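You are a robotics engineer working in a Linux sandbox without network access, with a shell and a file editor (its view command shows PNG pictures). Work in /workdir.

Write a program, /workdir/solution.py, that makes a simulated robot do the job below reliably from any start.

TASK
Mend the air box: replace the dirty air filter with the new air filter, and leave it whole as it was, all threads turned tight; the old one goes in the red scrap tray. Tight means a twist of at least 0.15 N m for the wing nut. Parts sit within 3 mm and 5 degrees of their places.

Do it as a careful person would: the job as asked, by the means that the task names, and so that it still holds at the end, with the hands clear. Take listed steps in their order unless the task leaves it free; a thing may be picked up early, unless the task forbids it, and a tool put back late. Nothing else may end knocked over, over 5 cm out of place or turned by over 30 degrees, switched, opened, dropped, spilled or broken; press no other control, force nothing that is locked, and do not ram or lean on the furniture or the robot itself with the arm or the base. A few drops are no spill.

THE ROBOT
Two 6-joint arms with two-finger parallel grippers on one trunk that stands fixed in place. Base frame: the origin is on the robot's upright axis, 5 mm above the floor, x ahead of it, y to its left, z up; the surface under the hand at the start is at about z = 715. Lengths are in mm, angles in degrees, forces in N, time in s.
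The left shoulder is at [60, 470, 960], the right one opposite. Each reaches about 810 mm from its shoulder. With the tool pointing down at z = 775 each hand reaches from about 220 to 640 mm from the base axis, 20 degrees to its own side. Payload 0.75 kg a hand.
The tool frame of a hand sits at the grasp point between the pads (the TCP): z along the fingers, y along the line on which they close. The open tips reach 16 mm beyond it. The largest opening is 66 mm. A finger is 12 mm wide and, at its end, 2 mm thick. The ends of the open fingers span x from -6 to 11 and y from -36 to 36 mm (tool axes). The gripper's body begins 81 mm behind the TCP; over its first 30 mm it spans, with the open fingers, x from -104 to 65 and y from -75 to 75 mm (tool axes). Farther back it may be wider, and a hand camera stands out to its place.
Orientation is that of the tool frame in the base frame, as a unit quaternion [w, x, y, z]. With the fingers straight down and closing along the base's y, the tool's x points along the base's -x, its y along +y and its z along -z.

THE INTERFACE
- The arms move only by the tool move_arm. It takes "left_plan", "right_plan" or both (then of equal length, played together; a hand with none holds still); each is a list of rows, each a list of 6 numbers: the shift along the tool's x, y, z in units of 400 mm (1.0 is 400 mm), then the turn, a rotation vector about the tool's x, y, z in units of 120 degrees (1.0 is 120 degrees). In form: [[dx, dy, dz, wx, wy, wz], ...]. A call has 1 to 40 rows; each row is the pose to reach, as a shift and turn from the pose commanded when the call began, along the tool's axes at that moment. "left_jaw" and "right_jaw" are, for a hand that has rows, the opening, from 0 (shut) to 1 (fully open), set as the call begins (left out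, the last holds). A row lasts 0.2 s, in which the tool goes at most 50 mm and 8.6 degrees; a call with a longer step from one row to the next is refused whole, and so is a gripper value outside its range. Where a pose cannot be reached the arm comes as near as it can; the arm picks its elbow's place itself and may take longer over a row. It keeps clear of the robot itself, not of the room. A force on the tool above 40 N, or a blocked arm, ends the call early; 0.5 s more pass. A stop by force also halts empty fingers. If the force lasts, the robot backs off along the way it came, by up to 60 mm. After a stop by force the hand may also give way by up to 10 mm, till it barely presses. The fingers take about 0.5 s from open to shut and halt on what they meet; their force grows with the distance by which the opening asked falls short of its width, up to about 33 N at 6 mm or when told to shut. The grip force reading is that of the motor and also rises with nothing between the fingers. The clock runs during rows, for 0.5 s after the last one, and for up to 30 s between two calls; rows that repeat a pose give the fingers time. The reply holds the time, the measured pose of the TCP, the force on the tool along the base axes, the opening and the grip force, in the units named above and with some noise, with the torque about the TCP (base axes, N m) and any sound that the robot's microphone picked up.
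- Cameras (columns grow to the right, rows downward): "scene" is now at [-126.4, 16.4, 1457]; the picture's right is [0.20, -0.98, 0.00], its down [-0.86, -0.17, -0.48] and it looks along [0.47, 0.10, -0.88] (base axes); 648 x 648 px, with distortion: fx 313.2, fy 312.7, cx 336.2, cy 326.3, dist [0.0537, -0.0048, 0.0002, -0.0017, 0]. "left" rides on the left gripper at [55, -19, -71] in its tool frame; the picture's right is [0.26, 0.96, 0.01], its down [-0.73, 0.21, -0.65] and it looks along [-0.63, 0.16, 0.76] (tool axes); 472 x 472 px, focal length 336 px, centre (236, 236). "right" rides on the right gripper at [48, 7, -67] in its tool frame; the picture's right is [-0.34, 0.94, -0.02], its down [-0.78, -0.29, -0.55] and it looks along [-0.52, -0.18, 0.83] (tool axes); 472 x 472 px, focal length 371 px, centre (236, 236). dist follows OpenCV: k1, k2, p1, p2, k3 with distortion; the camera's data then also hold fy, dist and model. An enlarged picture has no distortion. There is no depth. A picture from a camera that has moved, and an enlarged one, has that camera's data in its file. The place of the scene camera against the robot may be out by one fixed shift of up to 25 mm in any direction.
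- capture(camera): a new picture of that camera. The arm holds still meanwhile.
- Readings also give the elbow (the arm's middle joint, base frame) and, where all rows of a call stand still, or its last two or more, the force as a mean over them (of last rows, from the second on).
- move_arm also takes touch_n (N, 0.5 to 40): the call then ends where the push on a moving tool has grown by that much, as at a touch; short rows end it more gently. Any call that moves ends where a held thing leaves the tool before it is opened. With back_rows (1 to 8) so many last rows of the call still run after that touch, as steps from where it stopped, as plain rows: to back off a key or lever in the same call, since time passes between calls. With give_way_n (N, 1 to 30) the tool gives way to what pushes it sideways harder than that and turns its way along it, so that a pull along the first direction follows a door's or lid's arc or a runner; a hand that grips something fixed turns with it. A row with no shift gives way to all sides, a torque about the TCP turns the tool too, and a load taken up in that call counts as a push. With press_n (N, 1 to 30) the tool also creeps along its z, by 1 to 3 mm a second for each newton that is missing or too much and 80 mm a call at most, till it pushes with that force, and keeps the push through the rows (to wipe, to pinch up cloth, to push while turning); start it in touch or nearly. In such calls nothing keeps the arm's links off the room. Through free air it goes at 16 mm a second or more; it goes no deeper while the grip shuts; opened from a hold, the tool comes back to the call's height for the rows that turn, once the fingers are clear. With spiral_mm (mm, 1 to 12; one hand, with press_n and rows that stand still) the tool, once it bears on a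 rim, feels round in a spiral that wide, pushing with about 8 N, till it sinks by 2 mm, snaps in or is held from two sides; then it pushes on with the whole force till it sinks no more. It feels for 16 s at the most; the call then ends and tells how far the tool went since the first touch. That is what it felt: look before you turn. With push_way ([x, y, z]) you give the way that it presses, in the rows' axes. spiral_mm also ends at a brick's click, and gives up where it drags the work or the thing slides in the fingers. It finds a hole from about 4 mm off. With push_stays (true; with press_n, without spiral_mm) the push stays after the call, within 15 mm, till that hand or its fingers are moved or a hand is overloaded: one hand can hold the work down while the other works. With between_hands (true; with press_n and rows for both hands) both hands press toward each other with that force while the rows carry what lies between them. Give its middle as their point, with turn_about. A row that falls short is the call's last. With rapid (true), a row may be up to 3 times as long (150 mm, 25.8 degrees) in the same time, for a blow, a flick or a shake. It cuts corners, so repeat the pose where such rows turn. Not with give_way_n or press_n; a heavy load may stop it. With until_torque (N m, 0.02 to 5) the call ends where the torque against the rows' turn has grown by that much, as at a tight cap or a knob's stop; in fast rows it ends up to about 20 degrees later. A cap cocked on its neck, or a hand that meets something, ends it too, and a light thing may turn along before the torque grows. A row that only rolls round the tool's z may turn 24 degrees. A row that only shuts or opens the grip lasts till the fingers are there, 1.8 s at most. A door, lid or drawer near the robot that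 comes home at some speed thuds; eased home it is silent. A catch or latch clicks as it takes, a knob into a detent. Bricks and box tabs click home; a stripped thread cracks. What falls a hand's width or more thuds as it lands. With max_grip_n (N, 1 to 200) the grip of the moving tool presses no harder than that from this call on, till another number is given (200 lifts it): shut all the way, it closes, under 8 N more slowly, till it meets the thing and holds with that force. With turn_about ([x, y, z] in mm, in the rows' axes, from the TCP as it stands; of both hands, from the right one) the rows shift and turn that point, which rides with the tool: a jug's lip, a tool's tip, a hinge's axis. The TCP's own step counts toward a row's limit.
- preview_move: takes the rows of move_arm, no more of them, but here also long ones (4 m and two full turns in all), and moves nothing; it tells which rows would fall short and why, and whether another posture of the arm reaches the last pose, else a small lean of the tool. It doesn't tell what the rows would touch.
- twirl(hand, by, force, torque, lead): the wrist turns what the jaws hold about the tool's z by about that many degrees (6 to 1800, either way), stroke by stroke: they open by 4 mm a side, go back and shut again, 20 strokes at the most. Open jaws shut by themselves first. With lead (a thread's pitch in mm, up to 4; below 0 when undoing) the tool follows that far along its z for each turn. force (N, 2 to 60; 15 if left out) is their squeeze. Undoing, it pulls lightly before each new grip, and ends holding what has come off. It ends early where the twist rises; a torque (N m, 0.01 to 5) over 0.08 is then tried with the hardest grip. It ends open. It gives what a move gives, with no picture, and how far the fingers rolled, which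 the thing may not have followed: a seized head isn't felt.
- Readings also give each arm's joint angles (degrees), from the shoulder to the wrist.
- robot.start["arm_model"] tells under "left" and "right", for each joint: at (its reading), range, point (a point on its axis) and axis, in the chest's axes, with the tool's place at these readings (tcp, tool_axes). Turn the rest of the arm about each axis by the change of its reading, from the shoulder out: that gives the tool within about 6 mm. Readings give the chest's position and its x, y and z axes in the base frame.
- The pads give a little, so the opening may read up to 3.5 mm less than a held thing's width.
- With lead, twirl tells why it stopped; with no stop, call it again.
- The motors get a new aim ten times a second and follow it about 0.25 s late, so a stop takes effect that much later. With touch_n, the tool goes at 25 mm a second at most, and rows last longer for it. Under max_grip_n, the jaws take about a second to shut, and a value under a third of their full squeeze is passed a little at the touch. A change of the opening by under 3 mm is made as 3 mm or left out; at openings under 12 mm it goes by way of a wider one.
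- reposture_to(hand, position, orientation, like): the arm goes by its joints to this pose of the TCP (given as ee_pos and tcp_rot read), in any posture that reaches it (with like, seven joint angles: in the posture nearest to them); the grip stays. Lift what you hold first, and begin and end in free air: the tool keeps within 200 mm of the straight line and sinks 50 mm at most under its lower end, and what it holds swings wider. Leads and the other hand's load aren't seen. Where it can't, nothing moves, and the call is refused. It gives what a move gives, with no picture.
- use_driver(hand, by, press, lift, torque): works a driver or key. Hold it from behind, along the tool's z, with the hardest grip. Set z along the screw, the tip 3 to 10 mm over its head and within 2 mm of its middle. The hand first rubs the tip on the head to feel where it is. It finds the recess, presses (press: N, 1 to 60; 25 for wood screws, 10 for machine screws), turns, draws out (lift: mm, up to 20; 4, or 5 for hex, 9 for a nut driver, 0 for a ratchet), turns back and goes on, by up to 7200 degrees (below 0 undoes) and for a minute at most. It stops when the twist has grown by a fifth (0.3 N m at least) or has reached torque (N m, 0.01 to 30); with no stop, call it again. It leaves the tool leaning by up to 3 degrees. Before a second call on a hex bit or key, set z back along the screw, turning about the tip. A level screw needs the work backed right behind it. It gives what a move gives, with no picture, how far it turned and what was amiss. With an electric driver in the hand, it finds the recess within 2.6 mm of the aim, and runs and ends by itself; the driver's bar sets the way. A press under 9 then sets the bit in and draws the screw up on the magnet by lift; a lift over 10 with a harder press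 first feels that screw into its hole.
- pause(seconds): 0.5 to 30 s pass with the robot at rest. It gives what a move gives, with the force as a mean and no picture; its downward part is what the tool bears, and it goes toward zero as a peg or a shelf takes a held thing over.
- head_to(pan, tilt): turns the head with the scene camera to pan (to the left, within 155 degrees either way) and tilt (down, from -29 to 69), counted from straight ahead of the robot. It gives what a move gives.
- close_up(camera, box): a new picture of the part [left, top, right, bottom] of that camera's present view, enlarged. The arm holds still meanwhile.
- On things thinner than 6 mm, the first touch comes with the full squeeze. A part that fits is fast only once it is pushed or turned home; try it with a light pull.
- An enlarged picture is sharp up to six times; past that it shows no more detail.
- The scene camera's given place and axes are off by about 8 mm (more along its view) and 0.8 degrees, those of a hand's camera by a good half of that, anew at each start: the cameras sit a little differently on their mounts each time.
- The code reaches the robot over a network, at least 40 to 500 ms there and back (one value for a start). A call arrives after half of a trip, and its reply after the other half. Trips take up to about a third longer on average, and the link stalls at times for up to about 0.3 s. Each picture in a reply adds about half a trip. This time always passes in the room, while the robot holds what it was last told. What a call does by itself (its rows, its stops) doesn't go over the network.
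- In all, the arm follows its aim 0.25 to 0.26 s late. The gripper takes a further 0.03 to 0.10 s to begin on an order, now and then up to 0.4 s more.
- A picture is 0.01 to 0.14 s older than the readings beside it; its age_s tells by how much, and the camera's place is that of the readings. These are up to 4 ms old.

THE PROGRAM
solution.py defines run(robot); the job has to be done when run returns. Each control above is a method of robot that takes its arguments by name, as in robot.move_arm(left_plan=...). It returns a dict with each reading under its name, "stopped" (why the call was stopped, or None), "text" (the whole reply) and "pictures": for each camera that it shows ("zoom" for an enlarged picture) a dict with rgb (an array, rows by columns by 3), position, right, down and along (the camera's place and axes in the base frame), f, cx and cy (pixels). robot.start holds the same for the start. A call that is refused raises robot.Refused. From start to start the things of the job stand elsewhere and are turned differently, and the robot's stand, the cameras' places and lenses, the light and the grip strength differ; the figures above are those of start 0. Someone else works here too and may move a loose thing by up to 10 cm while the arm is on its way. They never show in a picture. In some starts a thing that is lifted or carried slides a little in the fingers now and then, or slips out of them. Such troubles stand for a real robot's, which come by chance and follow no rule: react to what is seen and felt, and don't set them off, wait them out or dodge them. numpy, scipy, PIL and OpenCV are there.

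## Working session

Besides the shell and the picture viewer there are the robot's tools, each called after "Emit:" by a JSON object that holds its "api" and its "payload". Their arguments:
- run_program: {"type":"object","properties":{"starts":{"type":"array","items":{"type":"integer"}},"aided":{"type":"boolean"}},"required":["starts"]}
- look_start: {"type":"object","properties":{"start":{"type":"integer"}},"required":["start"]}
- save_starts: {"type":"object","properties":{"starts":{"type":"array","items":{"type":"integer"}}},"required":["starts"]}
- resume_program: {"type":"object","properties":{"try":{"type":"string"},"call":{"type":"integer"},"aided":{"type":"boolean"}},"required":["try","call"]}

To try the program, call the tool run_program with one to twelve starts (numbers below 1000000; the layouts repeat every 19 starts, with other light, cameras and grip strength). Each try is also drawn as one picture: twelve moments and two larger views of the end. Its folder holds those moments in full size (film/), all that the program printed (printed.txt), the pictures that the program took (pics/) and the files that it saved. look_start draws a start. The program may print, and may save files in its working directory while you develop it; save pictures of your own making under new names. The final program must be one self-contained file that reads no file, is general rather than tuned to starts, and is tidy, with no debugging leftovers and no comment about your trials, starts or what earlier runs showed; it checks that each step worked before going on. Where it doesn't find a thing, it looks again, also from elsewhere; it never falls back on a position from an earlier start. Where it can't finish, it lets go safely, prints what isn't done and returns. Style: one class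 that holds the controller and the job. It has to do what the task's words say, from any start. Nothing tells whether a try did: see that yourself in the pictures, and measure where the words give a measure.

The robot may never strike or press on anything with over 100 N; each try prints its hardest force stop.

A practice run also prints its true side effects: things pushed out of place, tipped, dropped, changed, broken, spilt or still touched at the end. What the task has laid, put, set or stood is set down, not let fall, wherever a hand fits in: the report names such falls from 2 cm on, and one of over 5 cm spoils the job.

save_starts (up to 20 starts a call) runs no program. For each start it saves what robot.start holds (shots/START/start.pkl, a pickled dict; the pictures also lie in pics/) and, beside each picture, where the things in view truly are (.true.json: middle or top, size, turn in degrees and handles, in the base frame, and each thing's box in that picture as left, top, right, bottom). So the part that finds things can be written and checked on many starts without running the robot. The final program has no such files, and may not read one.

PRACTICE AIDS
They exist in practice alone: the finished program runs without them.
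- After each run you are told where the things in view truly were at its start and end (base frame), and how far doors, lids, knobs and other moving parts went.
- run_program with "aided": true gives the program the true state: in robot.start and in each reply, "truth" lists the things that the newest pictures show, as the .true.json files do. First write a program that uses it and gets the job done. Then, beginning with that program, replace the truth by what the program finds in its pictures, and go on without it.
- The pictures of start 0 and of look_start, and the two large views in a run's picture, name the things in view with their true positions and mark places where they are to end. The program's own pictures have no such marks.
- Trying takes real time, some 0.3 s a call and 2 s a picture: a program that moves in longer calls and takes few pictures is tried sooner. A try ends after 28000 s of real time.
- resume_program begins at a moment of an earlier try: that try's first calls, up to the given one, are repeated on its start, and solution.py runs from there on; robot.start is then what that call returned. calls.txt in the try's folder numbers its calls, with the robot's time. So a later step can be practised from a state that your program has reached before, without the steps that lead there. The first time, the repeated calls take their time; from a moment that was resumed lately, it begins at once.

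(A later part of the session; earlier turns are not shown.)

View /tmp/m.png

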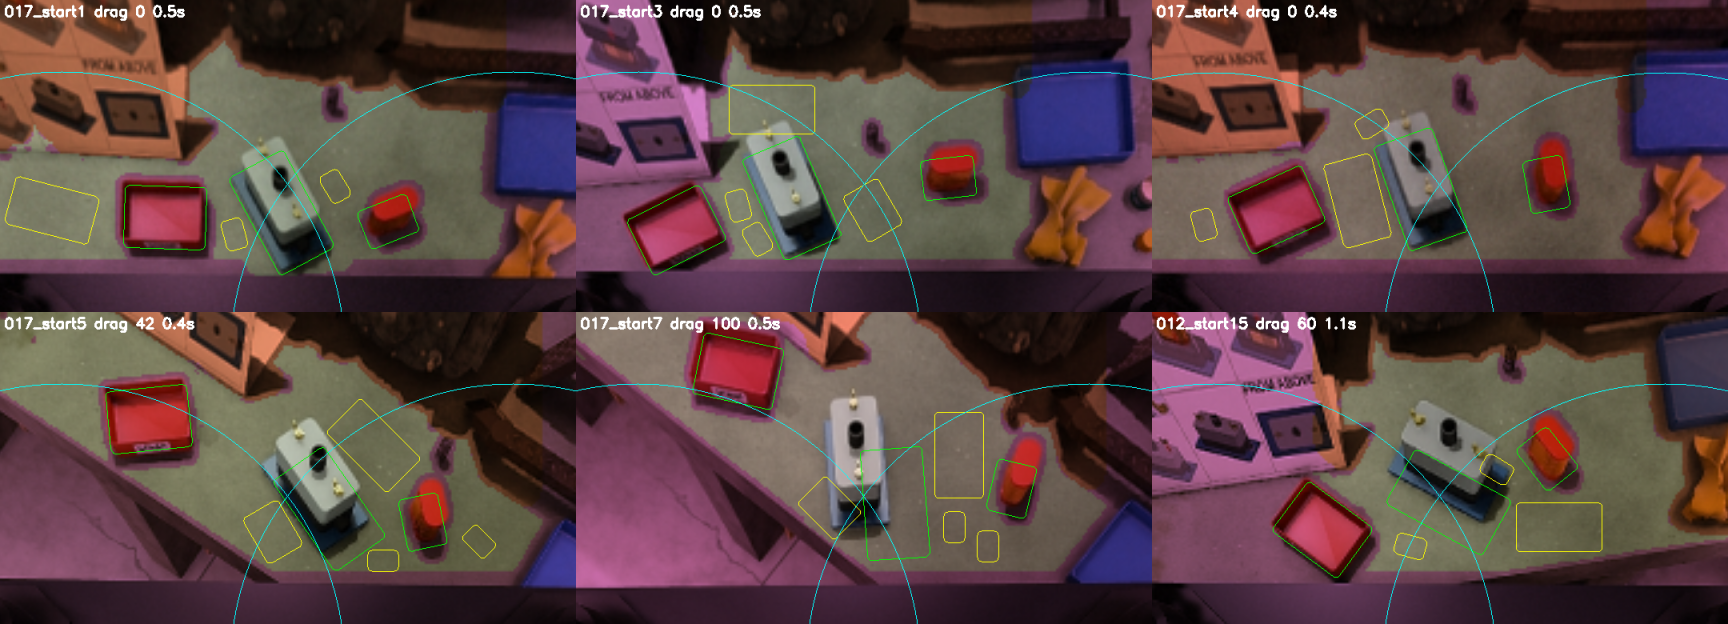

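```bash
cd /workdir; wc -l src/*.py; cat src/a_vision.py
```

```text
  381 src/a_vision.py
  910 src/b_job.py
   76 src/c_debug.py
 1367 total
"""Replace the air filter of an air box with two soft arms.

Things are known by their shape: a model is a list of convex parts whose outlines are matched to
edges in the pictures. Poses are 4x4 matrices in the base frame, in mm; angles are in degrees.
"""
import itertools
from types import SimpleNamespace

import cv2
import numpy as np
from numpy.linalg import inv, norm
from scipy.spatial.transform import Rotation


# ---------------------------------------------------------------- geometry

def shift(x=0.0, y=0.0, z=0.0):
    pose = np.eye(4)
    pose[:3, 3] = x, y, z
    return pose


def turn(x=0.0, y=0.0, z=0.0):
    """The turn by a rotation vector."""
    pose = np.eye(4)
    pose[:3, :3] = cv2.Rodrigues(np.radians([x, y, z]))[0]
    return pose


def frame(position, axes):
    pose = shift(*position)
    pose[:3, :3] = Rotation.from_matrix(np.asarray(axes)[:3, :3]).as_matrix()
    return pose


def apply(pose, points):
    return np.asarray(points, float) @ pose[:3, :3].T + pose[:3, 3]


def turn_of(pose):
    return Rotation.from_matrix(pose[:3, :3]).as_rotvec(degrees=True)


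def yaw_of(pose):
    return np.degrees(np.arctan2(pose[1, 0], pose[0, 0]))


def tilt_of(pose):
    return np.degrees(np.arccos(np.clip(pose[2, 2], -1, 1)))


def level(pose):
    return shift(*pose[:3, 3]) @ turn(z=yaw_of(pose))


def nudged(pose, change, pivot=None):
    """The pose shifted by change[:3] and turned by change[3:] about a pivot, all in base axes."""
    pivot = pose[:3, 3] if pivot is None else pivot
    return shift(*(pivot + change[:3])) @ turn(*change[3:]) @ shift(*-pivot) @ pose


def blend(first, second, part):
    return nudged(first, part * np.r_[second[:3, 3] - first[:3, 3], turn_of(second @ inv(first))])


def apart(first, second):
    """The level distance between two poses."""
    return norm(first[:2, 3] - second[:2, 3])


def wrap(angle, period=360):
    return (angle + period / 2) % period - period / 2


# ---------------------------------------------------------------- shapes

LIGHT, DARK, BLUE, YELLOW, RED, CONTRAST = range(6)


def prism(half_length, half_width, radius, bottom, top, x=0.0):
    """Corner points of an upright prism over a rounded rectangle."""
    angles = np.radians((np.arange(4)[:, None] * 90 + np.linspace(0.01, 89.99, 7)).ravel())
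    rays = np.c_[np.cos(angles), np.sin(angles)]
    ring = np.sign(rays) * [half_length - radius, half_width - radius] + radius * rays + [x, 0]
    return np.array([[*point, z] for z in (bottom, top) for point in ring])


def wing(side):
    profile = ((5.9, 1.0), (11.1, 3.1), (15.4, 10.8), (14.5, 16.9), (9.2, 16.9), (5.3, 8.1))
    return np.array([[side * x, y, z] for x, z in profile for y in (-1.4, 1.4)])


def fingers(opening):
    """Both fingers in the tool frame: their ends have outlines, the rest only hides."""
    def piece(side, *cuts):
        return np.array([[x, side * (opening / 2 + y), z] for z, xs, ys in cuts for x in xs for y in ys])

    tip, neck = (16, (0.3, 10), (0, 1.5)), (-8, (-7.6, 15.3), (1.9, 11.3))
    collar, root = (-7, (-9, 17), (0, 13)), (-60, (-30, 20), (0, 55))
    return [part for side in (1, -1)
            for part in ((piece(side, tip, neck), DARK, 0), (piece(side, collar, root), None, 1))]


def placed(model, pose, cue=True):
    """The model moved to a pose; without cue it only hides what lies behind it."""
    return [(apply(pose, points), look if cue else None, layer) for points, look, layer in model]


# A part is (corner points, how it stands out from what is behind it, layer).
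# It hides the outlines of the other parts up to its own layer.
BASE = [(prism(109.7, 59.5, 1, 0, 10), BLUE, 0), (prism(82, 43, 12.5, 10, 40), None, 1)]
INSIDE = [(prism(78.8, 39.6, 9, 40, 40), DARK, 1.5), (prism(14.5, 14.5, 14.5, 14, 14), DARK, 2)]
FILTER = [(prism(45.8, 23.5, 23.5, 0, 5), RED, 3), (prism(43, 21, 21, 5, 50), None, 3),
          (prism(45.8, 23.5, 23.5, 50.2, 55.2), RED, 4)]
COVER = [(prism(82, 43, 12.5, 0, 40), None, 5), (prism(82, 42.8, 12.5, 40, 40), CONTRAST, 6),
         (prism(14.9, 14.9, 14.9, 40, 66), DARK, 10), (prism(11.3, 11.3, 11.3, 66, 66), DARK, 11)]
HOLES = [(prism(4.1, 4.1, 4.1, 40, 40, x), DARK, 7) for x in (-64, 64)]
STUD = [(np.vstack([prism(3, 3, 3, 3, 10), prism(2, 2, 2, 11, 11)]), CONTRAST, 8),
        (prism(3.5, 3.5, 3.5, 1, 2.5), None, 8)]
NUT = [(prism(6.8, 6.8, 6.8, 0.2, 8.4), YELLOW, 9), (wing(1), YELLOW, 9), (wing(-1), YELLOW, 9)]
TRAY = [(np.vstack([prism(76, 56, 10, 0, 0), prism(79.3, 59.3, 10, 33, 35)]), RED, 0)]


# ---------------------------------------------------------------- vision

def picture(data):
    """A camera's picture with one plane for each way in which a part can stand out."""
    colours = cv2.split(cv2.GaussianBlur(np.float32(data["rgb"]), (0, 0), 1.0))
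    red, green, blue = colours
    total = red + green + blue + 30
    light, glare = np.log(total), np.clip((np.minimum(red, green) - 225) / 25, 0, 1)
    planes = [light, -light, 3 * (blue - red) / total, 2 * (red + green - 2 * blue) / total + 0.5 * glare,
              3 * (red - green) / total]
    axes = np.transpose([data["right"], data["down"], data["along"]])
    return SimpleNamespace(colours=colours, planes=planes, pose=frame(data["position"], axes), focal=data["f"],
                           centre=np.array([data["cx"], data["cy"]]) - 0.5, clear=np.ones_like(light))


def project(pic, points):
    seen = apply(inv(pic.pose), points)
    return seen[..., :2] / np.maximum(seen[..., 2:], 1.0) * pic.focal + pic.centre


def sample(plane, pixels):
    """Values of a plane at pixels of any shape; zero outside of the picture."""
    flat = np.float32(pixels).reshape(-1, 2)
    rows = np.resize(flat, (len(flat) // 1024 + 1, 1024, 2))
    return cv2.remap(plane, rows, None, cv2.INTER_LINEAR).ravel()[:len(flat)].reshape(pixels.shape[:-1])


def hide(pic, model, pose):
    """Leave out of all matching what lies behind this model."""
    for points, _, _ in model:
        corners = np.int32(np.clip(project(pic, apply(pose, points)), -20000, 20000))
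        cv2.fillConvexPoly(pic.clear, cv2.convexHull(corners), 0)


def outline(model, eye, spacing):
    """Points on the visible outlines of a model, the outlines' directions there, and their cues."""
    facing = Rotation.align_vectors([[0, 0, 1]], [-eye / norm(eye)])[0].as_matrix()

    def flatten(points):
        rays = (points - eye) @ facing.T
        return np.float32(rays[:, :2] / np.maximum(rays[:, 2:], 1.0) * norm(eye))

    rings = [points[cv2.convexHull(flatten(points), returnPoints=False).ravel()] for points, _, _ in model]
    flats = [flatten(ring) for ring in rings]
    found = []
    for ring, flat, (_, cue, layer) in zip(rings, flats, model):
        if cue is None:
            continue
        lengths = norm(np.roll(flat, -1, 0) - flat, axis=1)
        ends = np.cumsum(lengths)
        number = int((ends[-1] + 40) / spacing)
        marks = (np.arange(number) + 0.5) / number * ends[-1]
        side = np.searchsorted(ends, marks)
        ways = (np.roll(ring, -1, 0) - ring)[side]
        points = ring[side] + ways * (1 - (ends[side] - marks) / lengths[side])[:, None]
        covers = [other for other, part in zip(flats, model) if other is not flat and part[2] >= layer]
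        keep = np.array([all(cv2.pointPolygonTest(other, spot.tolist(), True) < -0.7 for other in covers)
                         for spot in flatten(points)])
        found.append((points[keep], (ways / norm(ways, axis=1)[:, None])[keep], np.full(keep.sum(), cue)))
    return [np.concatenate(column) for column in zip(*found)]


def traced(pic, model, pose, spacing=3):
    """The outline at a pose: its points, their pixels, the outward normals there and the cues."""
    points, ways, cues = outline(model, apply(inv(pose), pic.pose[:3, 3]), spacing)
    pixels = project(pic, apply(pose, points))
    along = project(pic, apply(pose, points + 0.1 * ways)) - pixels
    normals = along[:, ::-1] * [1, -1] / (norm(along, axis=1)[:, None] + 1e-9)
    return points, pixels, normals, cues


def steps(pic, cues, inside, outside):
    """How much more the inside pixels show each cue than the outside ones; cues go by the first axis."""
    result = np.zeros(inside.shape[:-1], np.float32)
    for cue in np.unique(cues):
        rises = [sample(pic.planes[plane], inside[cues == cue]) - sample(pic.planes[plane], outside[cues == cue])
                 for plane in ((LIGHT, RED) if cue == CONTRAST else (cue,))]
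        result[cues == cue] = norm(rises, axis=0) if cue == CONTRAST else rises[0]
    return result


def nearest_edges(pic, model, pose, reach):
    """For each outline point in view: the best edge within reach, with its normal and weight."""
    points, pixels, normals, cues = traced(pic, model, pose)
    seen = sample(pic.clear, pixels - 4 * normals) * sample(pic.clear, pixels + 4 * normals) > 0.99
    points, pixels, normals, cues = points[seen], pixels[seen], normals[seen], cues[seen]
    if not seen.any():
        return points, pixels, normals, cues
    offsets = np.arange(-reach - 1, reach + 2)
    across = normals[:, None, None]
    spots = pixels[:, None, None] + across * offsets[:, None, None] + across[..., ::-1] * [[-1, 1], [0, 0], [1, -1]]
    slope = norm([(sample(plane, spots - across) - sample(plane, spots + across)).mean(2) for plane in pic.colours],
                 axis=0)
    inside, outside = spots[:, 1:-1] - 3 * across, spots[:, 1:-1] + 3 * across
    middle = slope[:, 1:-1]
    strength = np.tanh(steps(pic, cues, inside, outside).mean(2) / 0.2) * np.clip((middle - 2) / 6, 0, 1)
    strength *= (middle >= slope[:, :-2]) & (middle > slope[:, 2:])
    strength *= (sample(pic.clear, inside) * sample(pic.clear, outside)).min(2) > 0.99
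    best = (strength * middle ** 0.2 * np.exp(-0.5 * (offsets[1:-1] / reach) ** 2)).argmax(1)
    rows = np.arange(len(best))
    before, peak, after = (slope[rows, best + k] for k in range(3))
    offset = offsets[best + 1] + np.clip(0.5 * (before - after) / np.minimum(before - 2 * peak + after, -1e-6), -1, 1)
    return points, pixels + normals * offset[:, None], normals, np.clip(2.5 * strength[rows, best] - 0.25, 0, 1)


def fit(pic, model, guess, doubt, reaches=(8, 5, 3, 3)):
    """Refine a pose; doubt is the guess's error in x, y, z and about them.

    Returns the pose and the share of the outline in view that lies on an edge.
    """
    change, prior = np.zeros(6), np.diag(np.array(doubt, float) ** -2)
    for reach in reaches:
        points, edges, normals, weights = nearest_edges(pic, model, nudged(guess, change), reach)
        if len(points) < 6:
            return guess, 0.0

        def misses(trial):
            return ((project(pic, apply(nudged(guess, trial), points)) - edges) * normals).sum(1)

        for round_ in range(4):
            miss = misses(change)
            slopes = np.array([misses(change + 1e-3 * unit) - miss for unit in np.eye(6)]) / 1e-3
            spread = max(reach / (2 + round_), 1.0)
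            trust = weights / (1 + (miss / spread) ** 2) ** 2 / spread ** 2
            change -= np.linalg.solve(slopes * trust @ slopes.T + prior, slopes @ (trust * miss) + prior @ change)
    expected = max(len(points) + 2, len(traced(pic, model, guess)[0]) / 4)
    return nudged(guess, change), ((abs(misses(change)) < 1.8) * weights).sum() / expected


def search(pic, model, guesses, span, step, keep=4):
    """The most likely few poses among the guesses shifted level by up to span."""
    line = np.arange(-(span // step), span // step + 1) * step
    shifts = np.array([[x, y, 0.0] for x in line for y in line])
    ranked = []
    for guess in guesses:
        points, _, normals, cues = traced(pic, model, guess, 4 + 1.5 * step)
        points = apply(guess, points)
        pixels = project(pic, points[:, None] + shifts)
        gap = np.maximum(0.8 * step * pic.focal / norm(points - pic.pose[:3, 3], axis=1), 1.5)
        inside, outside = (pixels + sign * (normals * gap[:, None])[:, None] for sign in (-1, 1))
        seen = sample(pic.clear, inside) * sample(pic.clear, outside) > 0.99
        merit = np.tanh(steps(pic, cues, inside, outside) / 0.4) * np.where(cues == CONTRAST, 0.5, 1)[:, None]
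        scores = (merit * seen).sum(0) / (seen.sum(0) + 0.2 * len(points))
        ranked += [(scores[k], shift(*shifts[k]) @ guess) for k in np.argsort(-scores)[:6 * keep]]
    chosen = []
    for _, pose in sorted(ranked, key=lambda entry: -entry[0]):
        if all(norm((pose - other)[:3, 3]) > 2.5 * step or norm(turn_of(pose @ inv(other))) > 25 for other in chosen):
            chosen.append(pose)
            if len(chosen) == keep:
                break
    return chosen


def match(pic, model, guesses, span, step, doubt):
    """The best fitting pose near the guesses, and its quality."""
    scale = pic.focal / norm(guesses[0][:3, 3] - pic.pose[:3, 3])
    reaches = [reach for reach in (20, 12) if reach < 3 * step * scale] + [8, 5, 3, 3]
    starts = guesses[:1] + search(pic, model, guesses, span, step)
    return max((fit(pic, model, start, doubt, reaches) for start in starts), key=lambda result: result[1])


def turned(pose, most, step):
    """The pose itself and its turns about the upright, by up to most either way."""
    return [nudged(pose, np.r_[0, 0, 0, 0, 0, yaw]) for yaw in sorted(np.arange(-most, most + 1, step), key=abs)]


# ---------------------------------------------------------------- arm kinematics

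DOWN = turn(y=180)
JOINTS = [0, 1, 3, 4, 5, 6]  # the third of the seven readings is no joint
TOOL_LENGTH = 199.7          # from the wrist to the TCP
EASY_REACH, FULL_REACH = 590, 599  # from the shoulder to the wrist
ROLL_LIMIT = 170


def forward(arm, angles):
    """The tool's pose at these joint angles, and its Jacobian."""
    chain, axes, pivots = arm.chest, [], []
    for joint, angle in zip(JOINTS, angles):
        axis, pivot = np.array(arm.model["axis"][joint]), np.array(arm.model["point"][joint])
        axes.append(chain[:3, :3] @ axis)
        pivots.append(apply(chain, pivot))
        chain = chain @ shift(*pivot) @ turn(*(axis / norm(axis) * (angle - arm.model["at"][joint]))) @ shift(*-pivot)
    pose = chain @ arm.tip
    return pose, np.radians(np.c_[np.cross(axes, pose[:3, 3] - pivots), TOOL_LENGTH * np.array(axes)].T)


def backward(arm, pose, angles):
    """The joint angles for a pose, next to the given ones."""
    for _ in range(30):
        reached, jacobian = forward(arm, angles)
        miss = np.r_[(pose - reached)[:3, 3], TOOL_LENGTH * np.radians(turn_of(pose @ inv(reached)))]
        if norm(miss) < 0.01:
            break
        change = np.linalg.solve(jacobian.T @ jacobian + 1e-3 * np.eye(6), jacobian.T @ miss)
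        angles = angles + change * min(1, 10 / abs(change).max())
    return angles


def lag(arm, angles, ways):
    """Where weight and friction leave each joint against its aim, after moving down (-1) or up (1)."""
    upper, fore = np.sin(np.radians([angles[1] + 11.3, angles[1] + angles[2]])) - [0, 1]
    falling = arm.bias[0] + [-0.13, -1.59 - 1.67 * upper - 0.72 * fore, -0.8, -0.15, -0.24, -0.17]
    rising = arm.bias[1] + [0.13, 0.07 - 0.41 * upper - 0.12 * fore, 0.03, 0.16, 0.28, 0.13]
    return (falling + rising + ways * (rising - falling)) / 2


def lean_of(pose):
    """The smallest turn that takes the upright to the pose's z."""
    axis = np.cross([0, 0, 1], pose[:3, 2])
    return axis / (norm(axis) + 1e-12) * tilt_of(pose)


def stance(arm, pose):
    """A tool pose as the wrist's place from the shoulder, its bearing, the lean and the roll against the bearing."""
    wrist = apply(pose, [0, 0, -TOOL_LENGTH]) - arm.shoulder
    bearing, lean = np.degrees(np.arctan2(wrist[1], wrist[0])), lean_of(pose @ DOWN)
    return wrist, bearing, lean, wrap(yaw_of(turn(*-lean) @ pose @ DOWN) - bearing)


def within_reach(arm, pose, pivot=None):
    """The pose, leaned toward the shoulder about a pivot as far as the arm needs."""
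    for _ in range(240):
        wrist = stance(arm, pose)[0]
        if norm(wrist) <= FULL_REACH:
            break
        pose = nudged(pose, np.r_[0, 0, 0, wrist[1], -wrist[0], 0] * 0.25 / norm(wrist[:2]), pivot)
    return pose


def path(arm, start, goal, pace):
    """Poses on which the wrist goes straight and rolls the way that avoids its limit."""
    (wrist, bearing, lean, roll), (wrist_end, bearing_end, lean_end, roll_end) = stance(arm, start), stance(arm, goal)
    swing = wrap(bearing_end - bearing) + np.clip(roll_end, -ROLL_LIMIT - 3, ROLL_LIMIT + 3) - roll
    count = int(max(norm((goal - start)[:3, 3]) / pace, abs(swing) / 7, norm(lean_end - lean) / 3)) + 1
    return [shift(*(arm.shoulder + wrist + part * (wrist_end - wrist))) @ turn(*(lean + part * (lean_end - lean)))
            @ turn(z=bearing + roll + part * swing) @ DOWN @ shift(z=TOOL_LENGTH)
            for part in np.arange(1, count + 1) / count]


# ---------------------------------------------------------------- the table from above

CELL = 5
GRID = np.dstack(np.meshgrid(np.arange(0, 850, CELL), np.arange(-750, 750, CELL)))


def cells(points):
    return (np.asarray(points)[..., :2] - GRID[0, 0]) / CELL


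def footprint(points):
    patch = np.zeros(GRID.shape[:2], np.uint8)
    return cv2.fillConvexPoly(patch, cv2.convexHull(np.int32(cells(points).round())), 1) > 0


def grown(chart, margin):
    size = 2 * round(margin / CELL) + 1
    return cv2.dilate(np.float32(chart), cv2.getStructuringElement(cv2.MORPH_ELLIPSE, (size, size)))
```

```bash
cd /workdir; sed -n 1,520p src/b_job.py
```

```text
# ---------------------------------------------------------------- the job

GOOD_FIT = 0.55
IMPOSSIBLE = 5000     # cost of a pose that the arm cannot take
PAD_CENTRE = 4.5      # the pads lie this far along the tool's x from the roll axis
WING_SPAN = 30
THREAD = 6            # turns, and mm, from a nut's first bite to its seat
TIGHT = 0.46          # N m as read; covers all friction on top of the twist asked for
DECK_EDGE, DECK_TOP = 185, 835  # the robot's own deck
WING_GRASP = shift(z=20.5) @ turn(z=90) @ DOWN
PROBES = [(0, 0)] * 2 + [(radius * np.cos(angle), radius * np.sin(angle))
                         for radius, count in ((1.6, 6), (3.2, 10)) for angle in np.arange(count) * 2 * np.pi / count]
HAND = np.array([[x, y, z] for z, xs, ys in ((16, (5,), (-30, 30)), (-20, (-12, 18), (-45, 45)), (-55, (70,), (-25, 25)),
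                                             (-81, (-104, -50, 0, 65), (-75, -25, 25, 75))) for x in xs for y in ys])


def thing(name, model, room, **traits):
    """What is known of a thing.

    room: half sizes of the table that it takes up, with the fingers. seat: its pose in the box.
    catch: how far over the seat it stops if it misses. grip: the pads' pose on it. width, gap: the
    opening on and around it. where: "box", "table", "tray", "hand", or None if it has to be sought.
    """
    return SimpleNamespace(name=name, model=model, room=prism(*room, 10, 0, 0), pose=None, spot=None, **traits)


class AirBoxRepair:
    def __init__(self, robot):
        self.robot = robot
        self.state = dict(robot.start)
        self.arms = [self.new_arm(name) for name in ("left", "right")]
        self.held = self.hold = None  # the thing in the hand and its pose in the tool frame
        self.scene_shift = np.eye(4)  # from what the scene camera sees to what the hands see
        self.overview = self.table = self.tall = None
        self.drawn = np.zeros(2)      # how far the hands have slid the box
        self.box = thing("air box", BASE, (115, 65), where="table", grip=shift(z=100), width=30, gap=66)
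        self.tray = thing("scrap tray", TRAY, (85, 65), where="table")
        self.cover = thing("cover", COVER + HOLES, (90, 51), where="box", seat=shift(z=40), catch=14,
                           grip=shift(z=60), width=30, gap=60, leans=[0])
        self.old, self.new = self.filters = [
            thing(name, FILTER, (55, 42), where=where, seat=shift(z=14), catch=6,
                  grip=shift(z=48), width=47, gap=66, leans=[0, -7, 7, -14, 14])
            for name, where in (("dirty filter", "box"), ("new filter", "table"))]
        self.nuts = [thing(name, NUT, (32, 22), where="box", seat=shift(x, 0, 80 + THREAD), catch=5,
                           grip=shift(z=18.5), width=13.5, gap=34, leans=[0])
                     for name, x in (("first wing nut", 64), ("second wing nut", -64))]
        self.parts = [*self.filters, self.cover, *self.nuts]
        self.things = [self.box, self.tray, *self.parts]

    # ------------------------------------------------------------ moving an arm

    def new_arm(self, name):
        """skew: the tool's true turn against its readings. mount: the camera's shift against its data."""
        model = self.state["arm_model"][name]
        chest = shift(*self.state["chest position"])
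        shoulder = apply(chest, model["point"][1])
        return SimpleNamespace(name=name, model=model, chest=chest, shoulder=shoulder,
                               tip=frame(model["tcp"], np.transpose(model["tool_axes"])),
                               rest=shift(*(shoulder + [190, 30 * np.sign(shoulder[1]), 90])) @ DOWN,
                               command=None, bias=np.zeros((2, 6)), skew=np.eye(4), mount=np.eye(4), out=False)

    def call(self, control, **arguments):
        reply = getattr(self.robot, control)(**arguments)
        self.state.update(reply)
        return reply

    def reading(self, key):
        return self.state[f"{self.arm.name}_{key}"]

    def read_pose(self):
        return frame(self.reading("ee_pos"), Rotation.from_quat(np.roll(self.reading("tcp_rot"), -1)).as_matrix())

    def joints(self):
        return backward(self.arm, self.read_pose(), np.array(self.reading("joint angles"))[JOINTS])

    def tool(self):
        """Where the tool truly is."""
        return frame(self.reading("ee_pos"), self.arm.skew @ self.read_pose())

    def as_read(self, pose):
        return frame(pose[:3, 3], self.arm.skew.T @ pose)

    def reachable(self, pose, pivot=None):
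        pose = within_reach(self.arm, self.as_read(pose), pivot)
        return frame(pose[:3, 3], self.arm.skew @ pose)

    def play(self, rows, **options):
        """Run rows given in mm and degrees, and notice if the held thing gets lost."""
        arm = self.arm
        options[f"{arm.name}_plan"] = (np.array(rows) / [400, 400, 400, 120, 120, 120]).tolist()
        stopped = self.call("move_arm", **options)["stopped"]
        arm.command = self.read_pose() if stopped else arm.command @ shift(*rows[-1][:3]) @ turn(*rows[-1][3:])
        if self.held and (self.reading("opening") < 2 or "left the tool" in (stopped or "")):
            lost, self.held = self.held, None
            lost.pose, lost.where = self.tool() @ self.hold, None
            raise InterruptedError(f"the {lost.name} slipped out of the fingers")
        return stopped

    def command(self, poses):
        """Send the arm's aim through these poses."""
        aims = [self.arm.command]
        for pose in poses:
            step = inv(aims[-1]) @ pose
            count = int(max(norm(step[:3, 3]) / 48, norm(turn_of(step)) / 8)) + 1
            aims += [blend(aims[-1], pose, part) for part in np.arange(1, count + 1) / count]
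        for first in range(1, len(aims), 22):
            rows = inv(self.arm.command) @ np.array(aims[first:first + 22])
            stopped = self.play([np.r_[row[:3, 3], turn_of(row)] for row in rows])
            if stopped:
                raise InterruptedError(f"the arm was stopped: {stopped}")

    def move(self, goal, pace=30, learn=False):
        """Move the tool, aiming each joint ahead by its lag. In free air it can learn from the miss."""
        arm, course = self.arm, [self.joints()]
        for pose in path(arm, self.read_pose(), within_reach(arm, self.as_read(goal)), pace):
            course.append(backward(arm, pose, course[-1]))
        slack = [0.02, 0.025, 0.04, 0.06, 0.06, 0.1]
        ways = np.sign(course[-1] - course[0]) * (abs(course[-1] - course[0]) > slack)
        last, aims = course[0], []
        for angles in course[1:]:
            moving = abs(angles - last) > slack
            ways, last = np.where(moving, np.sign(angles - last), ways), np.where(moving, angles, last)
            if not aims:
                aims.append(course[0] + lag(arm, angles, ways))
            aims.append(angles + lag(arm, angles, ways))
        self.command([forward(arm, angles)[0] for angles in aims + aims[-1:]])
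        if learn:
            arm.bias += np.clip(course[-1] - self.joints(), -0.6, 0.6) * np.where([ways < 0, ways > 0], 0.45, 0.2)

    def settle(self, goal, tolerance=1.0, pace=10):
        goal = self.reachable(goal)
        for _ in range(8):
            miss = inv(goal) @ self.tool()
            if norm(miss[:3, 3] * [1, 1, 0.6]) < tolerance and norm(turn_of(miss)) < tolerance:
                return
            self.move(goal, pace, learn=True)

    def lower(self, goal, press=0):
        """Sink in short stages till press beyond the goal or a touch; returns the height left."""
        height = (self.tool() - goal)[2, 3]
        for aim in np.linspace(height, -press, int(abs(height + press) / 9) + 2)[1:]:
            self.move(shift(z=aim) @ goal, 2.5)
            height = (self.tool() - goal)[2, 3]
            if height - aim > 4:
                break
        return height

    def travel(self, goal, pace=30):
        """Go up, across and down, no higher than it takes to clear what lies on the way."""
        start, goal = self.tool(), self.reachable(goal)
        load = placed(self.held.model, self.hold) if self.held else []
        points = np.vstack([HAND[:2]] + [part[0] for part in load])
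        poses = [start] + path(self.arm, start, goal, 50)
        sweep = grown(footprint(np.vstack([apply(pose, points) for pose in poses])), 15) > 0
        hang = max(pose[2, 3] - apply(pose, points)[:, 2].min() for pose in poses)
        height = self.heights()[sweep].max() + hang + 15
        if start[2, 3] < height - 4:
            self.move(shift(z=height - start[2, 3]) @ start, pace / 3)
        self.move(shift(z=max(height - goal[2, 3], 0)) @ goal, pace)

    def ease(self):
        """Aim where the tool is, so that the arm pushes no way."""
        angles = self.joints()
        self.command([forward(self.arm, angles + lag(self.arm, angles, 0))[0]])

    def spin(self, angle, pace=23, **options):
        """Roll the wrist alone; positive is anticlockwise from above."""
        count = int(np.ceil(abs(angle) / pace)) or 1
        stopped = self.play([[0, 0, 0, 0, 0, -angle * k / count] for k in range(1, count + 1)], **options)
        if stopped:
            self.ease()
        return stopped

    def jaws(self, opening):
        self.play([[0.0] * 6], **{f"{self.arm.name}_jaw": opening / 66})

    def roll(self, pose):
        return stance(self.arm, self.as_read(pose))[3]

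    def porch(self):
        """A high pose between the arm's rest and the work."""
        way = self.box.pose[:2, 3] - self.arm.shoulder[:2]
        return shift(*(self.arm.shoulder + [*(380 * way / norm(way)), 70])) @ DOWN

    def stow(self):
        """Take the arm to its rest, out of the scene camera's view and of the other arm's way."""
        arm = self.arm
        if arm.out:
            self.travel(self.porch(), 40)
        if arm.out or arm.command is None:
            self.call("reposture_to", hand=arm.name, position=arm.rest[:3, 3].tolist(), orientation=[0, 0, 1, 0])
            arm.command, arm.out = arm.rest, False

    def use(self, arm):
        if arm is not self.arm:
            self.stow()
            self.arm = arm
        if not arm.out:
            arm.out = True
            self.move(self.porch(), 40)

    # ------------------------------------------------------------ looking

    def scene_picture(self, pose=None, span=150):
        """An enlargement around a pose, or the whole view."""
        size = self.robot.start["pictures"]["scene"]["rgb"].shape[0]
        middle, half = np.full(2, size / 2), size / 2
        if pose is not None:
            half = np.clip(span * self.overview.focal / norm((pose - self.overview.pose)[:3, 3]), size / 12, half)
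            middle = np.clip(project(self.overview, pose[:3, 3] + [0, 0, 30]), half, size - half)
        reply = self.call("close_up", camera="scene", box=[int(edge) for edge in (*(middle - half), *(middle + half))])
        pic = picture(reply["pictures"]["zoom"])
        pic.pose = self.scene_shift @ pic.pose
        return pic

    def hand_picture(self, mask=True):
        pic = picture(self.call("capture", camera=self.arm.name)["pictures"][self.arm.name])
        pic.pose = self.tool() @ self.arm.mount @ inv(self.read_pose()) @ pic.pose
        if mask:
            hide(pic, fingers(self.reading("opening")), self.tool())
        return pic

    def model_of(self, item):
        if item is not self.box:
            return item.model
        model = BASE + INSIDE
        for part in (*self.filters, self.cover):
            model += placed(part.model, part.seat) if part.where == "box" else []
        for nut in self.nuts:
            model += placed(NUT[:1] if nut.where == "box" else STUD, nut.seat @ shift(z=-THREAD))
        return model

    def note(self, item, pose):
        """Keep a thing's pose; what is on the box goes with the box."""
        item.pose = pose
        for part in self.parts:
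            if item is self.box and part.where == "box":
                part.pose = pose @ part.seat

    def sight(self, item, span=8, spin=6, tilt=2.0, pic=None):
        """Find a thing near its known pose with the hand's camera.

        The things stand level, so a small tilt in the picture is the hand's own.
        """
        pic = pic or self.hand_picture()
        step = min(1.5 + span / 12, 2.5 if item.model is NUT else 6)
        pose, quality = match(pic, self.model_of(item), turned(item.pose, spin, 15 if item.model is NUT else 6),
                              span, step, [6, 6, 3 + span / 8, tilt, tilt, 6])
        if quality < GOOD_FIT:
            return False
        if tilt >= 1 and tilt_of(pose) < (10 if item is self.box else 3.5):
            change = np.r_[0, 0, 0, -lean_of(pose)]
            pose, pic.pose = (nudged(seen, change, self.tool()[:3, 3]) for seen in (pose, pic.pose))
            self.arm.skew = nudged(self.arm.skew, change)
        self.note(item, pose)
        return True

    def expect(self, item, span=8, spin=6, tilt=2.0):
        """Sight a thing, further afield if it has been moved."""
        pic = self.hand_picture()
        for other in self.parts:
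            if other is not item and other.model is item.model and other.where:
                hide(pic, [(prism(*(other.model[-1][0].max(0)[:2] + 8), 5, 0, other.grip[2, 3]), None, 0)], other.pose)
        if not (self.sight(item, span, spin, tilt, pic) or self.sight(item, 120, 90, tilt, pic)):
            item.where = None
            raise InterruptedError(f"the {item.name} is not where it was")
        return pic

    def sight_hold(self, pic=None):
        """See how the held thing sits in the fingers; tells whether it could be made out."""
        pic = pic or self.hand_picture()
        pic = SimpleNamespace(**{**vars(pic), "pose": inv(self.tool()) @ pic.pose})
        model = [(points, CONTRAST if cue == RED else cue, layer) for points, cue, layer in self.held.model]
        hold, quality = match(pic, model, turned(self.hold, 4, 4), 4, 1.5, [3, 1, 3, 1, 3, 4])
        if quality < 0.7:
            slides = [shift(z=sink) @ turn(y=tip) @ turn(z=twist) @ self.hold
                      for sink in (-4, 0, 4, 8, 12) for tip in range(-24, 25, 8) for twist in (-10, 0, 10)]
            slid, slid_quality = match(pic, model, slides, 8, 2, [4, 1, 4, 2, 6, 6])
            if slid_quality > quality + 0.1:
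                hold, quality = slid, slid_quality
        if quality >= GOOD_FIT:
            self.hold = hold
        return quality >= GOOD_FIT

    def view_box(self, heading=None, span=15, spin=6):
        """Look at the whole box from over one of its ends."""
        headings = [self.box.pose @ turn(z=yaw) for yaw in (0, 180)] if heading is None else [heading]
        views = [self.reachable(each @ shift(z=190) @ DOWN @ shift(x=35), each[:3, 3]) for each in headings]
        self.travel(min(views, key=lambda view: abs(self.roll(view))))
        return self.expect(self.box, span, spin)

    def spot_by_scene(self, item, pic, guesses, span, step):
        """Search a scene picture for a thing, and check the likely places in enlargements."""
        model, best = self.model_of(item), (None, GOOD_FIT)
        doubt = [8, 8, 12 if self.box.pose is None else 0.05, 0.1, 0.1, 8]
        for guess in search(pic, model, guesses, span, step):
            found = match(self.scene_picture(guess), model, turned(guess, 12, 6), 25, min(step, 3), doubt)
            best = max(best, found, key=lambda result: result[1])
            if best[1] > 0.72:
                break
        if best[0] is not None:
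            self.note(item, best[0])
        return best[0] is not None

    def survey(self):
        """With the arms aside, find the things and the free table."""
        for self.arm in self.arms:
            self.stow()

        def spotted(item):
            table_z = self.arm.shoulder[2] - 240 if self.box.pose is None else self.box.pose[2, 3]
            guesses = [shift(470, y, table_z) @ turn(z=yaw) for y in (-270, 270) for yaw in range(0, 180, 10)]
            return self.spot_by_scene(item, self.overview, guesses, 270, 8)

        wanted = (self.box, self.new, self.tray)
        for pan, tilt in ((0, 55), (25, 48), (-25, 48)):
            self.call("head_to", pan=pan, tilt=tilt)
            self.overview = self.scene_picture()
            missing = [item.name for item in wanted if not spotted(item)]
            if not missing:
                break
        else:
            raise RuntimeError(f"cannot find the {' and the '.join(missing)}")
        for item in wanted:
            self.note(item, level(item.pose))
        self.chart_table()
        seen = self.box.pose
        for arm in sorted(self.arms, key=lambda each: -norm(each.shoulder - seen[:3, 3])):
            self.calibrate(arm, yaw_of(seen))
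        self.scene_shift = shift(*(self.box.pose - seen)[:3, 3])
        for item in (self.new, self.tray, self.overview):
            item.pose = self.scene_shift @ item.pose
        self.chart_table()

    def calibrate(self, arm, box_yaw):
        """Place the hand's camera by the fingertips in its picture, and level and align the hand by the box."""
        self.use(arm)
        self.jaws(66)
        best = (np.eye(4), 0.0)
        bearing = stance(arm, self.box.pose @ DOWN)[1]
        for roll in (0, 70, -70, 140):
            view = shift(*self.box.pose[:3, 3]) @ turn(z=bearing + roll) @ shift(z=175) @ DOWN @ shift(x=50)
            self.travel(self.reachable(view, self.box.pose[:3, 3]))
            pose, quality = match(self.hand_picture(mask=False), fingers(self.reading("opening")),
                                  [self.tool() @ shift(z=depth) for depth in range(-14, 15, 2)], 15, 1,
                                  [5, 5, 5, 0.005, 0.005, 0.005])
            best = max(best, (inv(pose) @ self.tool(), quality), key=lambda result: result[1])
            if quality > 0.85:
                break
        arm.mount = shift(*best[0][:3, 3])
        self.view_box(span=50, spin=12)
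        change = np.r_[0, 0, 0, 0, 0, wrap(box_yaw - yaw_of(self.box.pose))]
        arm.skew = nudged(arm.skew, change)
        self.note(self.box, nudged(self.box.pose, change, self.tool()[:3, 3]))

    def find(self, item):
        """Seek a thing that has been dropped or moved."""
        self.stow()
        floor = shift(*item.pose[:2, 3], self.box.pose[2, 3]) @ turn(z=yaw_of(item.pose))
        step = 2.5 if item.model is NUT else 6
        for span in (130, 300):
            if self.spot_by_scene(item, self.scene_picture(floor, span + 60), turned(floor, 90, 10), span, step):
                item.where = "table"
                return
        raise RuntimeError(f"cannot find the {item.name}")

    # ------------------------------------------------------------ planning

    def chart_table(self):
        """Chart the bare table: the smooth area that the things stand on, and what the box hides or shades of it."""
        pic = self.overview
        pixels = project(pic, np.dstack([GRID, np.full(GRID.shape[:2], self.box.pose[2, 3])]))

        def behind(item, margin=50):
            screen = SimpleNamespace(**{**vars(pic), "clear": np.ones_like(pic.clear)})
            hide(screen, self.model_of(item), item.pose)
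            hidden = sample(1 - screen.clear, pixels) > 0.5
            return grown(hidden, 20) + grown(footprint(apply(item.pose, item.room)), margin) > 0

        shades = cv2.GaussianBlur(np.dstack([sample(pic.planes[cue], pixels) for cue in (LIGHT, RED, BLUE)]), (0, 0), 0.8)
        smooth = cv2.morphologyEx(shades, cv2.MORPH_GRADIENT, np.ones((3, 3))).max(2) < 0.13
        smooth &= GRID[..., 0] > DECK_EDGE + 70  # the deck hides what is nearer
        standing = (self.box, self.tray, self.new)
        between = smooth & footprint(np.vstack([apply(item.pose, item.room) for item in standing]))
        between &= ~np.any([behind(item, 0) for item in standing], axis=0)
        smooth &= (shades - np.median(shades[between], axis=0) < [0.33, 0.2, 0.2]).all(2)
        labels = cv2.connectedComponents(np.uint8(smooth), connectivity=4)[1]
        bare = np.isin(labels, np.flatnonzero(np.bincount(labels[between & smooth]) > 25))
        self.table = bare | behind(self.box) & footprint(np.vstack([GRID[bare], apply(self.box.pose, self.box.room)[:, :2]]))
        unknown = ~(self.table | behind(self.tray) | behind(self.new)) & (np.cumsum(bare, 1) > 0)
        self.tall = grown(grown(~unknown, 30) == 0, 30) > 0

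    def heights(self, planning=False):
        """A chart of how high things reach; for planning, with large strange things and with things yet to be parked."""
        table_z = self.box.pose[2, 3]
        chart = np.where(self.table, table_z, table_z + 45)
        chart[GRID[..., 0] <= DECK_EDGE] = DECK_TOP
        if planning:
            chart[self.tall] = table_z + 180
        for item in self.things:
            poses = [item.pose] * (item.where in ("box", "table", "tray"))
            for pose in poses + [item.spot] * (planning and item is self.cover and item.spot is not None):
                for points, _, _ in placed(self.model_of(item), pose):
                    chart = np.maximum(chart, footprint(points) * points[:, 2].max())
        return np.float32(chart)

    def grasps(self, item):
        """The tool poses on a thing, in its own frame."""
        ahead = 1.0 if item.model is NUT else PAD_CENTRE
        return [item.grip @ turn(z=flip) @ DOWN @ turn(y=lean) @ shift(x=-ahead) for lean in item.leans for flip in (0, 180)]

    @staticmethod
    def strain(arm, tools, heights, may_lean=False):
        """What each tool pose costs in stretch, roll, lean and nearness to other things."""
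        axes = arm.skew[:3, :3].T @ tools[:, :3, :3]
        wrists = tools[:, :3, 3] - TOOL_LENGTH * axes[:, :, 2] - arm.shoulder
        excess = norm(wrists + [0, 0, 20], axis=1) - EASY_REACH
        rolls = abs(wrap(np.degrees(np.arctan2(-axes[:, 1, 0], -axes[:, 0, 0]) - np.arctan2(wrists[:, 1], wrists[:, 0]))))
        points = HAND @ tools[:, :3, :3].transpose(0, 2, 1) + tools[:, None, :3, 3]
        crowding = np.clip(sample(heights, cells(points[:, 6:])) + 10 - points[:, 6:, 2], 0, 25).sum(1)
        leans = np.degrees(np.arccos(np.clip(-tools[:, 2, 2], -1, 1)))
        return (0.5 * np.maximum(excess + 50, 0) + 10 * np.maximum(excess, 0) + 0.05 * rolls + 4 * leans + 3 * crowding
                + IMPOSSIBLE * ((excess > (110 if may_lean else 0)) | (excess < -380) | (rolls > ROLL_LIMIT - 10)))

    def free_spots(self, item, near, arms):
        """Poses on the bare table with room for a thing and about within these arms' reach, and their costs."""
        free = self.table.copy()
        for other in self.things:
            reserved = other.spot is not None and not (other.model is item.model is FILTER)
            for pose in ([other.pose] * (other.where == "table") + [other.spot] * reserved) * (other is not item):
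                free &= ~footprint(apply(pose, other.room))
        clearance = cv2.distanceTransform(np.uint8(free), cv2.DIST_L2, 3) * CELL
        places = GRID[::2, ::2]
        stretch = np.max([norm(places - arm.shoulder[:2], axis=2) for arm in arms], axis=0)
        found = []
        for yaw in range(0, 180, 15):
            corners = np.int32(np.round(apply(turn(z=yaw), item.room)[:, :2] / CELL) + 24)
            shape = cv2.fillConvexPoly(np.zeros((49, 49), np.uint8), cv2.convexHull(corners), 1)
            margin = cv2.erode(clearance, shape)[::2, ::2]
            cost = (0.2 * norm(places - near[:2, 3], axis=2) + 2 * np.maximum(30 - margin, 0)
                    + 0.3 * np.maximum(stretch - 540, 0))
            usable = (margin > 0) & (stretch < EASY_REACH + 3.5 * max(item.leans))
            found += [(price, *place, yaw) for price, place in zip(cost[usable], places[usable])]
        found = sorted(found)[:1500]
        poses = [shift(x, y, self.box.pose[2, 3]) @ turn(z=yaw + flip) for _, x, y, yaw in found for flip in (0, 180)]
        return np.reshape(poses, (-1, 4, 4)), np.repeat([entry[0] for entry in found], 2)

    def route(self, item, where):
        """The arm, grasp and goal that take a thing to a place, or to the table for another grasp to go on from.

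        Returns these and the kind of place of that goal.
        """
        heights = grown(self.heights(planning=True), 15)
        options = list(itertools.product(self.arms, self.grasps(item)))

        def costs(choices, poses, may_lean=False):
            return np.array([self.strain(arm, np.array(poses) @ grasp, heights, may_lean) for arm, grasp in choices])

        if item is self.held:
            source, starts, taking = self.tool() @ self.hold, [(self.arm, inv(self.hold))], np.zeros((1, 1))
        else:
            source, starts, taking = item.pose, options, costs(options, [item.pose], item.where != "box")

        def cheapest(poses, extra, kind):
            swings = np.degrees(np.arccos(np.clip(np.array(poses)[:, :3, 0] @ source[:3, 0], -1, 1)))
            total = taking + costs(starts, poses, kind == "tray") + 0.1 * swings + extra
            if total.size and total.min() < IMPOSSIBLE:
                start, goal = np.unravel_index(total.argmin(), total.shape)
                return total.min(), (*starts[start], poses[goal], kind)
            return IMPOSSIBLE, None

        first_arm = starts[taking.argmin()][0]
        if where == "table":
            plan = cheapest(*self.free_spots(item, source, [first_arm]), "table")[1]
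        else:
            if where == "tray":
                inside = [(x, y, yaw) for x in (-15, 0, 15) for y in (-15, 0, 15) for yaw in range(0, 360, 15)
                          if abs(y) + 24 + 23 * abs(np.sin(np.radians(yaw))) < 48]
                goals = [self.tray.pose @ shift(x, y, 4) @ turn(z=yaw) for x, y, yaw in inside]
                extra = [abs(x) + 2 * abs(y) + 50 * abs(np.sin(np.radians(yaw))) for x, y, yaw in inside]
            else:
                period = {id(FILTER): 180, id(NUT): 15}.get(id(item.model), 360)
                goals, extra = [self.box.pose @ item.seat @ turn(z=yaw) for yaw in range(0, 360, period)], 0
            plan = cheapest(goals, extra, where)[1]
            if plan is None:
                giving = costs(options, goals, where == "tray").min(1, keepdims=True)
                spots, extra = self.free_spots(item, goals[0], [first_arm, options[giving.argmin()][0]])
                plan = cheapest(spots, extra + (giving + costs(options, spots)).min(0), "table")[1]
        if plan is None:
            raise RuntimeError(f"no way to take the {item.name} to the {where}")
        return plan

    def reserve_spots(self):
        """Set table room aside for all that has to be put down; tells whether the job can be done so."""
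        for part in self.parts:
            part.spot = None
        try:
            for part, where in zip(self.parts, ("tray", "box", "table", "table", "table")):
                goal, kind = self.route(part, where)[2:]
                part.spot = goal if kind == "table" else None
        except RuntimeError:
            return False
        return True

    def stretch(self, arm, pose):
        """How far the wrist is from the shoulder with the tool upright over a nut at this pose."""
        return norm(pose[:3, 3] + [0, 0, 40] + TOOL_LENGTH * arm.skew[2, :3] - arm.shoulder)

    def working_place(self):
        """The nearest place for the box at which the hands can do the job."""
        home = self.box.pose
        for move in sorted(itertools.product(range(-150, 151, 10), repeat=2), key=norm):
            pose, margin = shift(*move) @ home, 12 * any(move)
            if any(min(self.stretch(arm, pose @ nut.seat) for arm in self.arms) > EASY_REACH - margin for nut in self.nuts):
                continue
            swept = footprint(np.vstack([apply(each, self.box.room) for each in (home, pose)]))
            if (swept & ~self.table).any():
```

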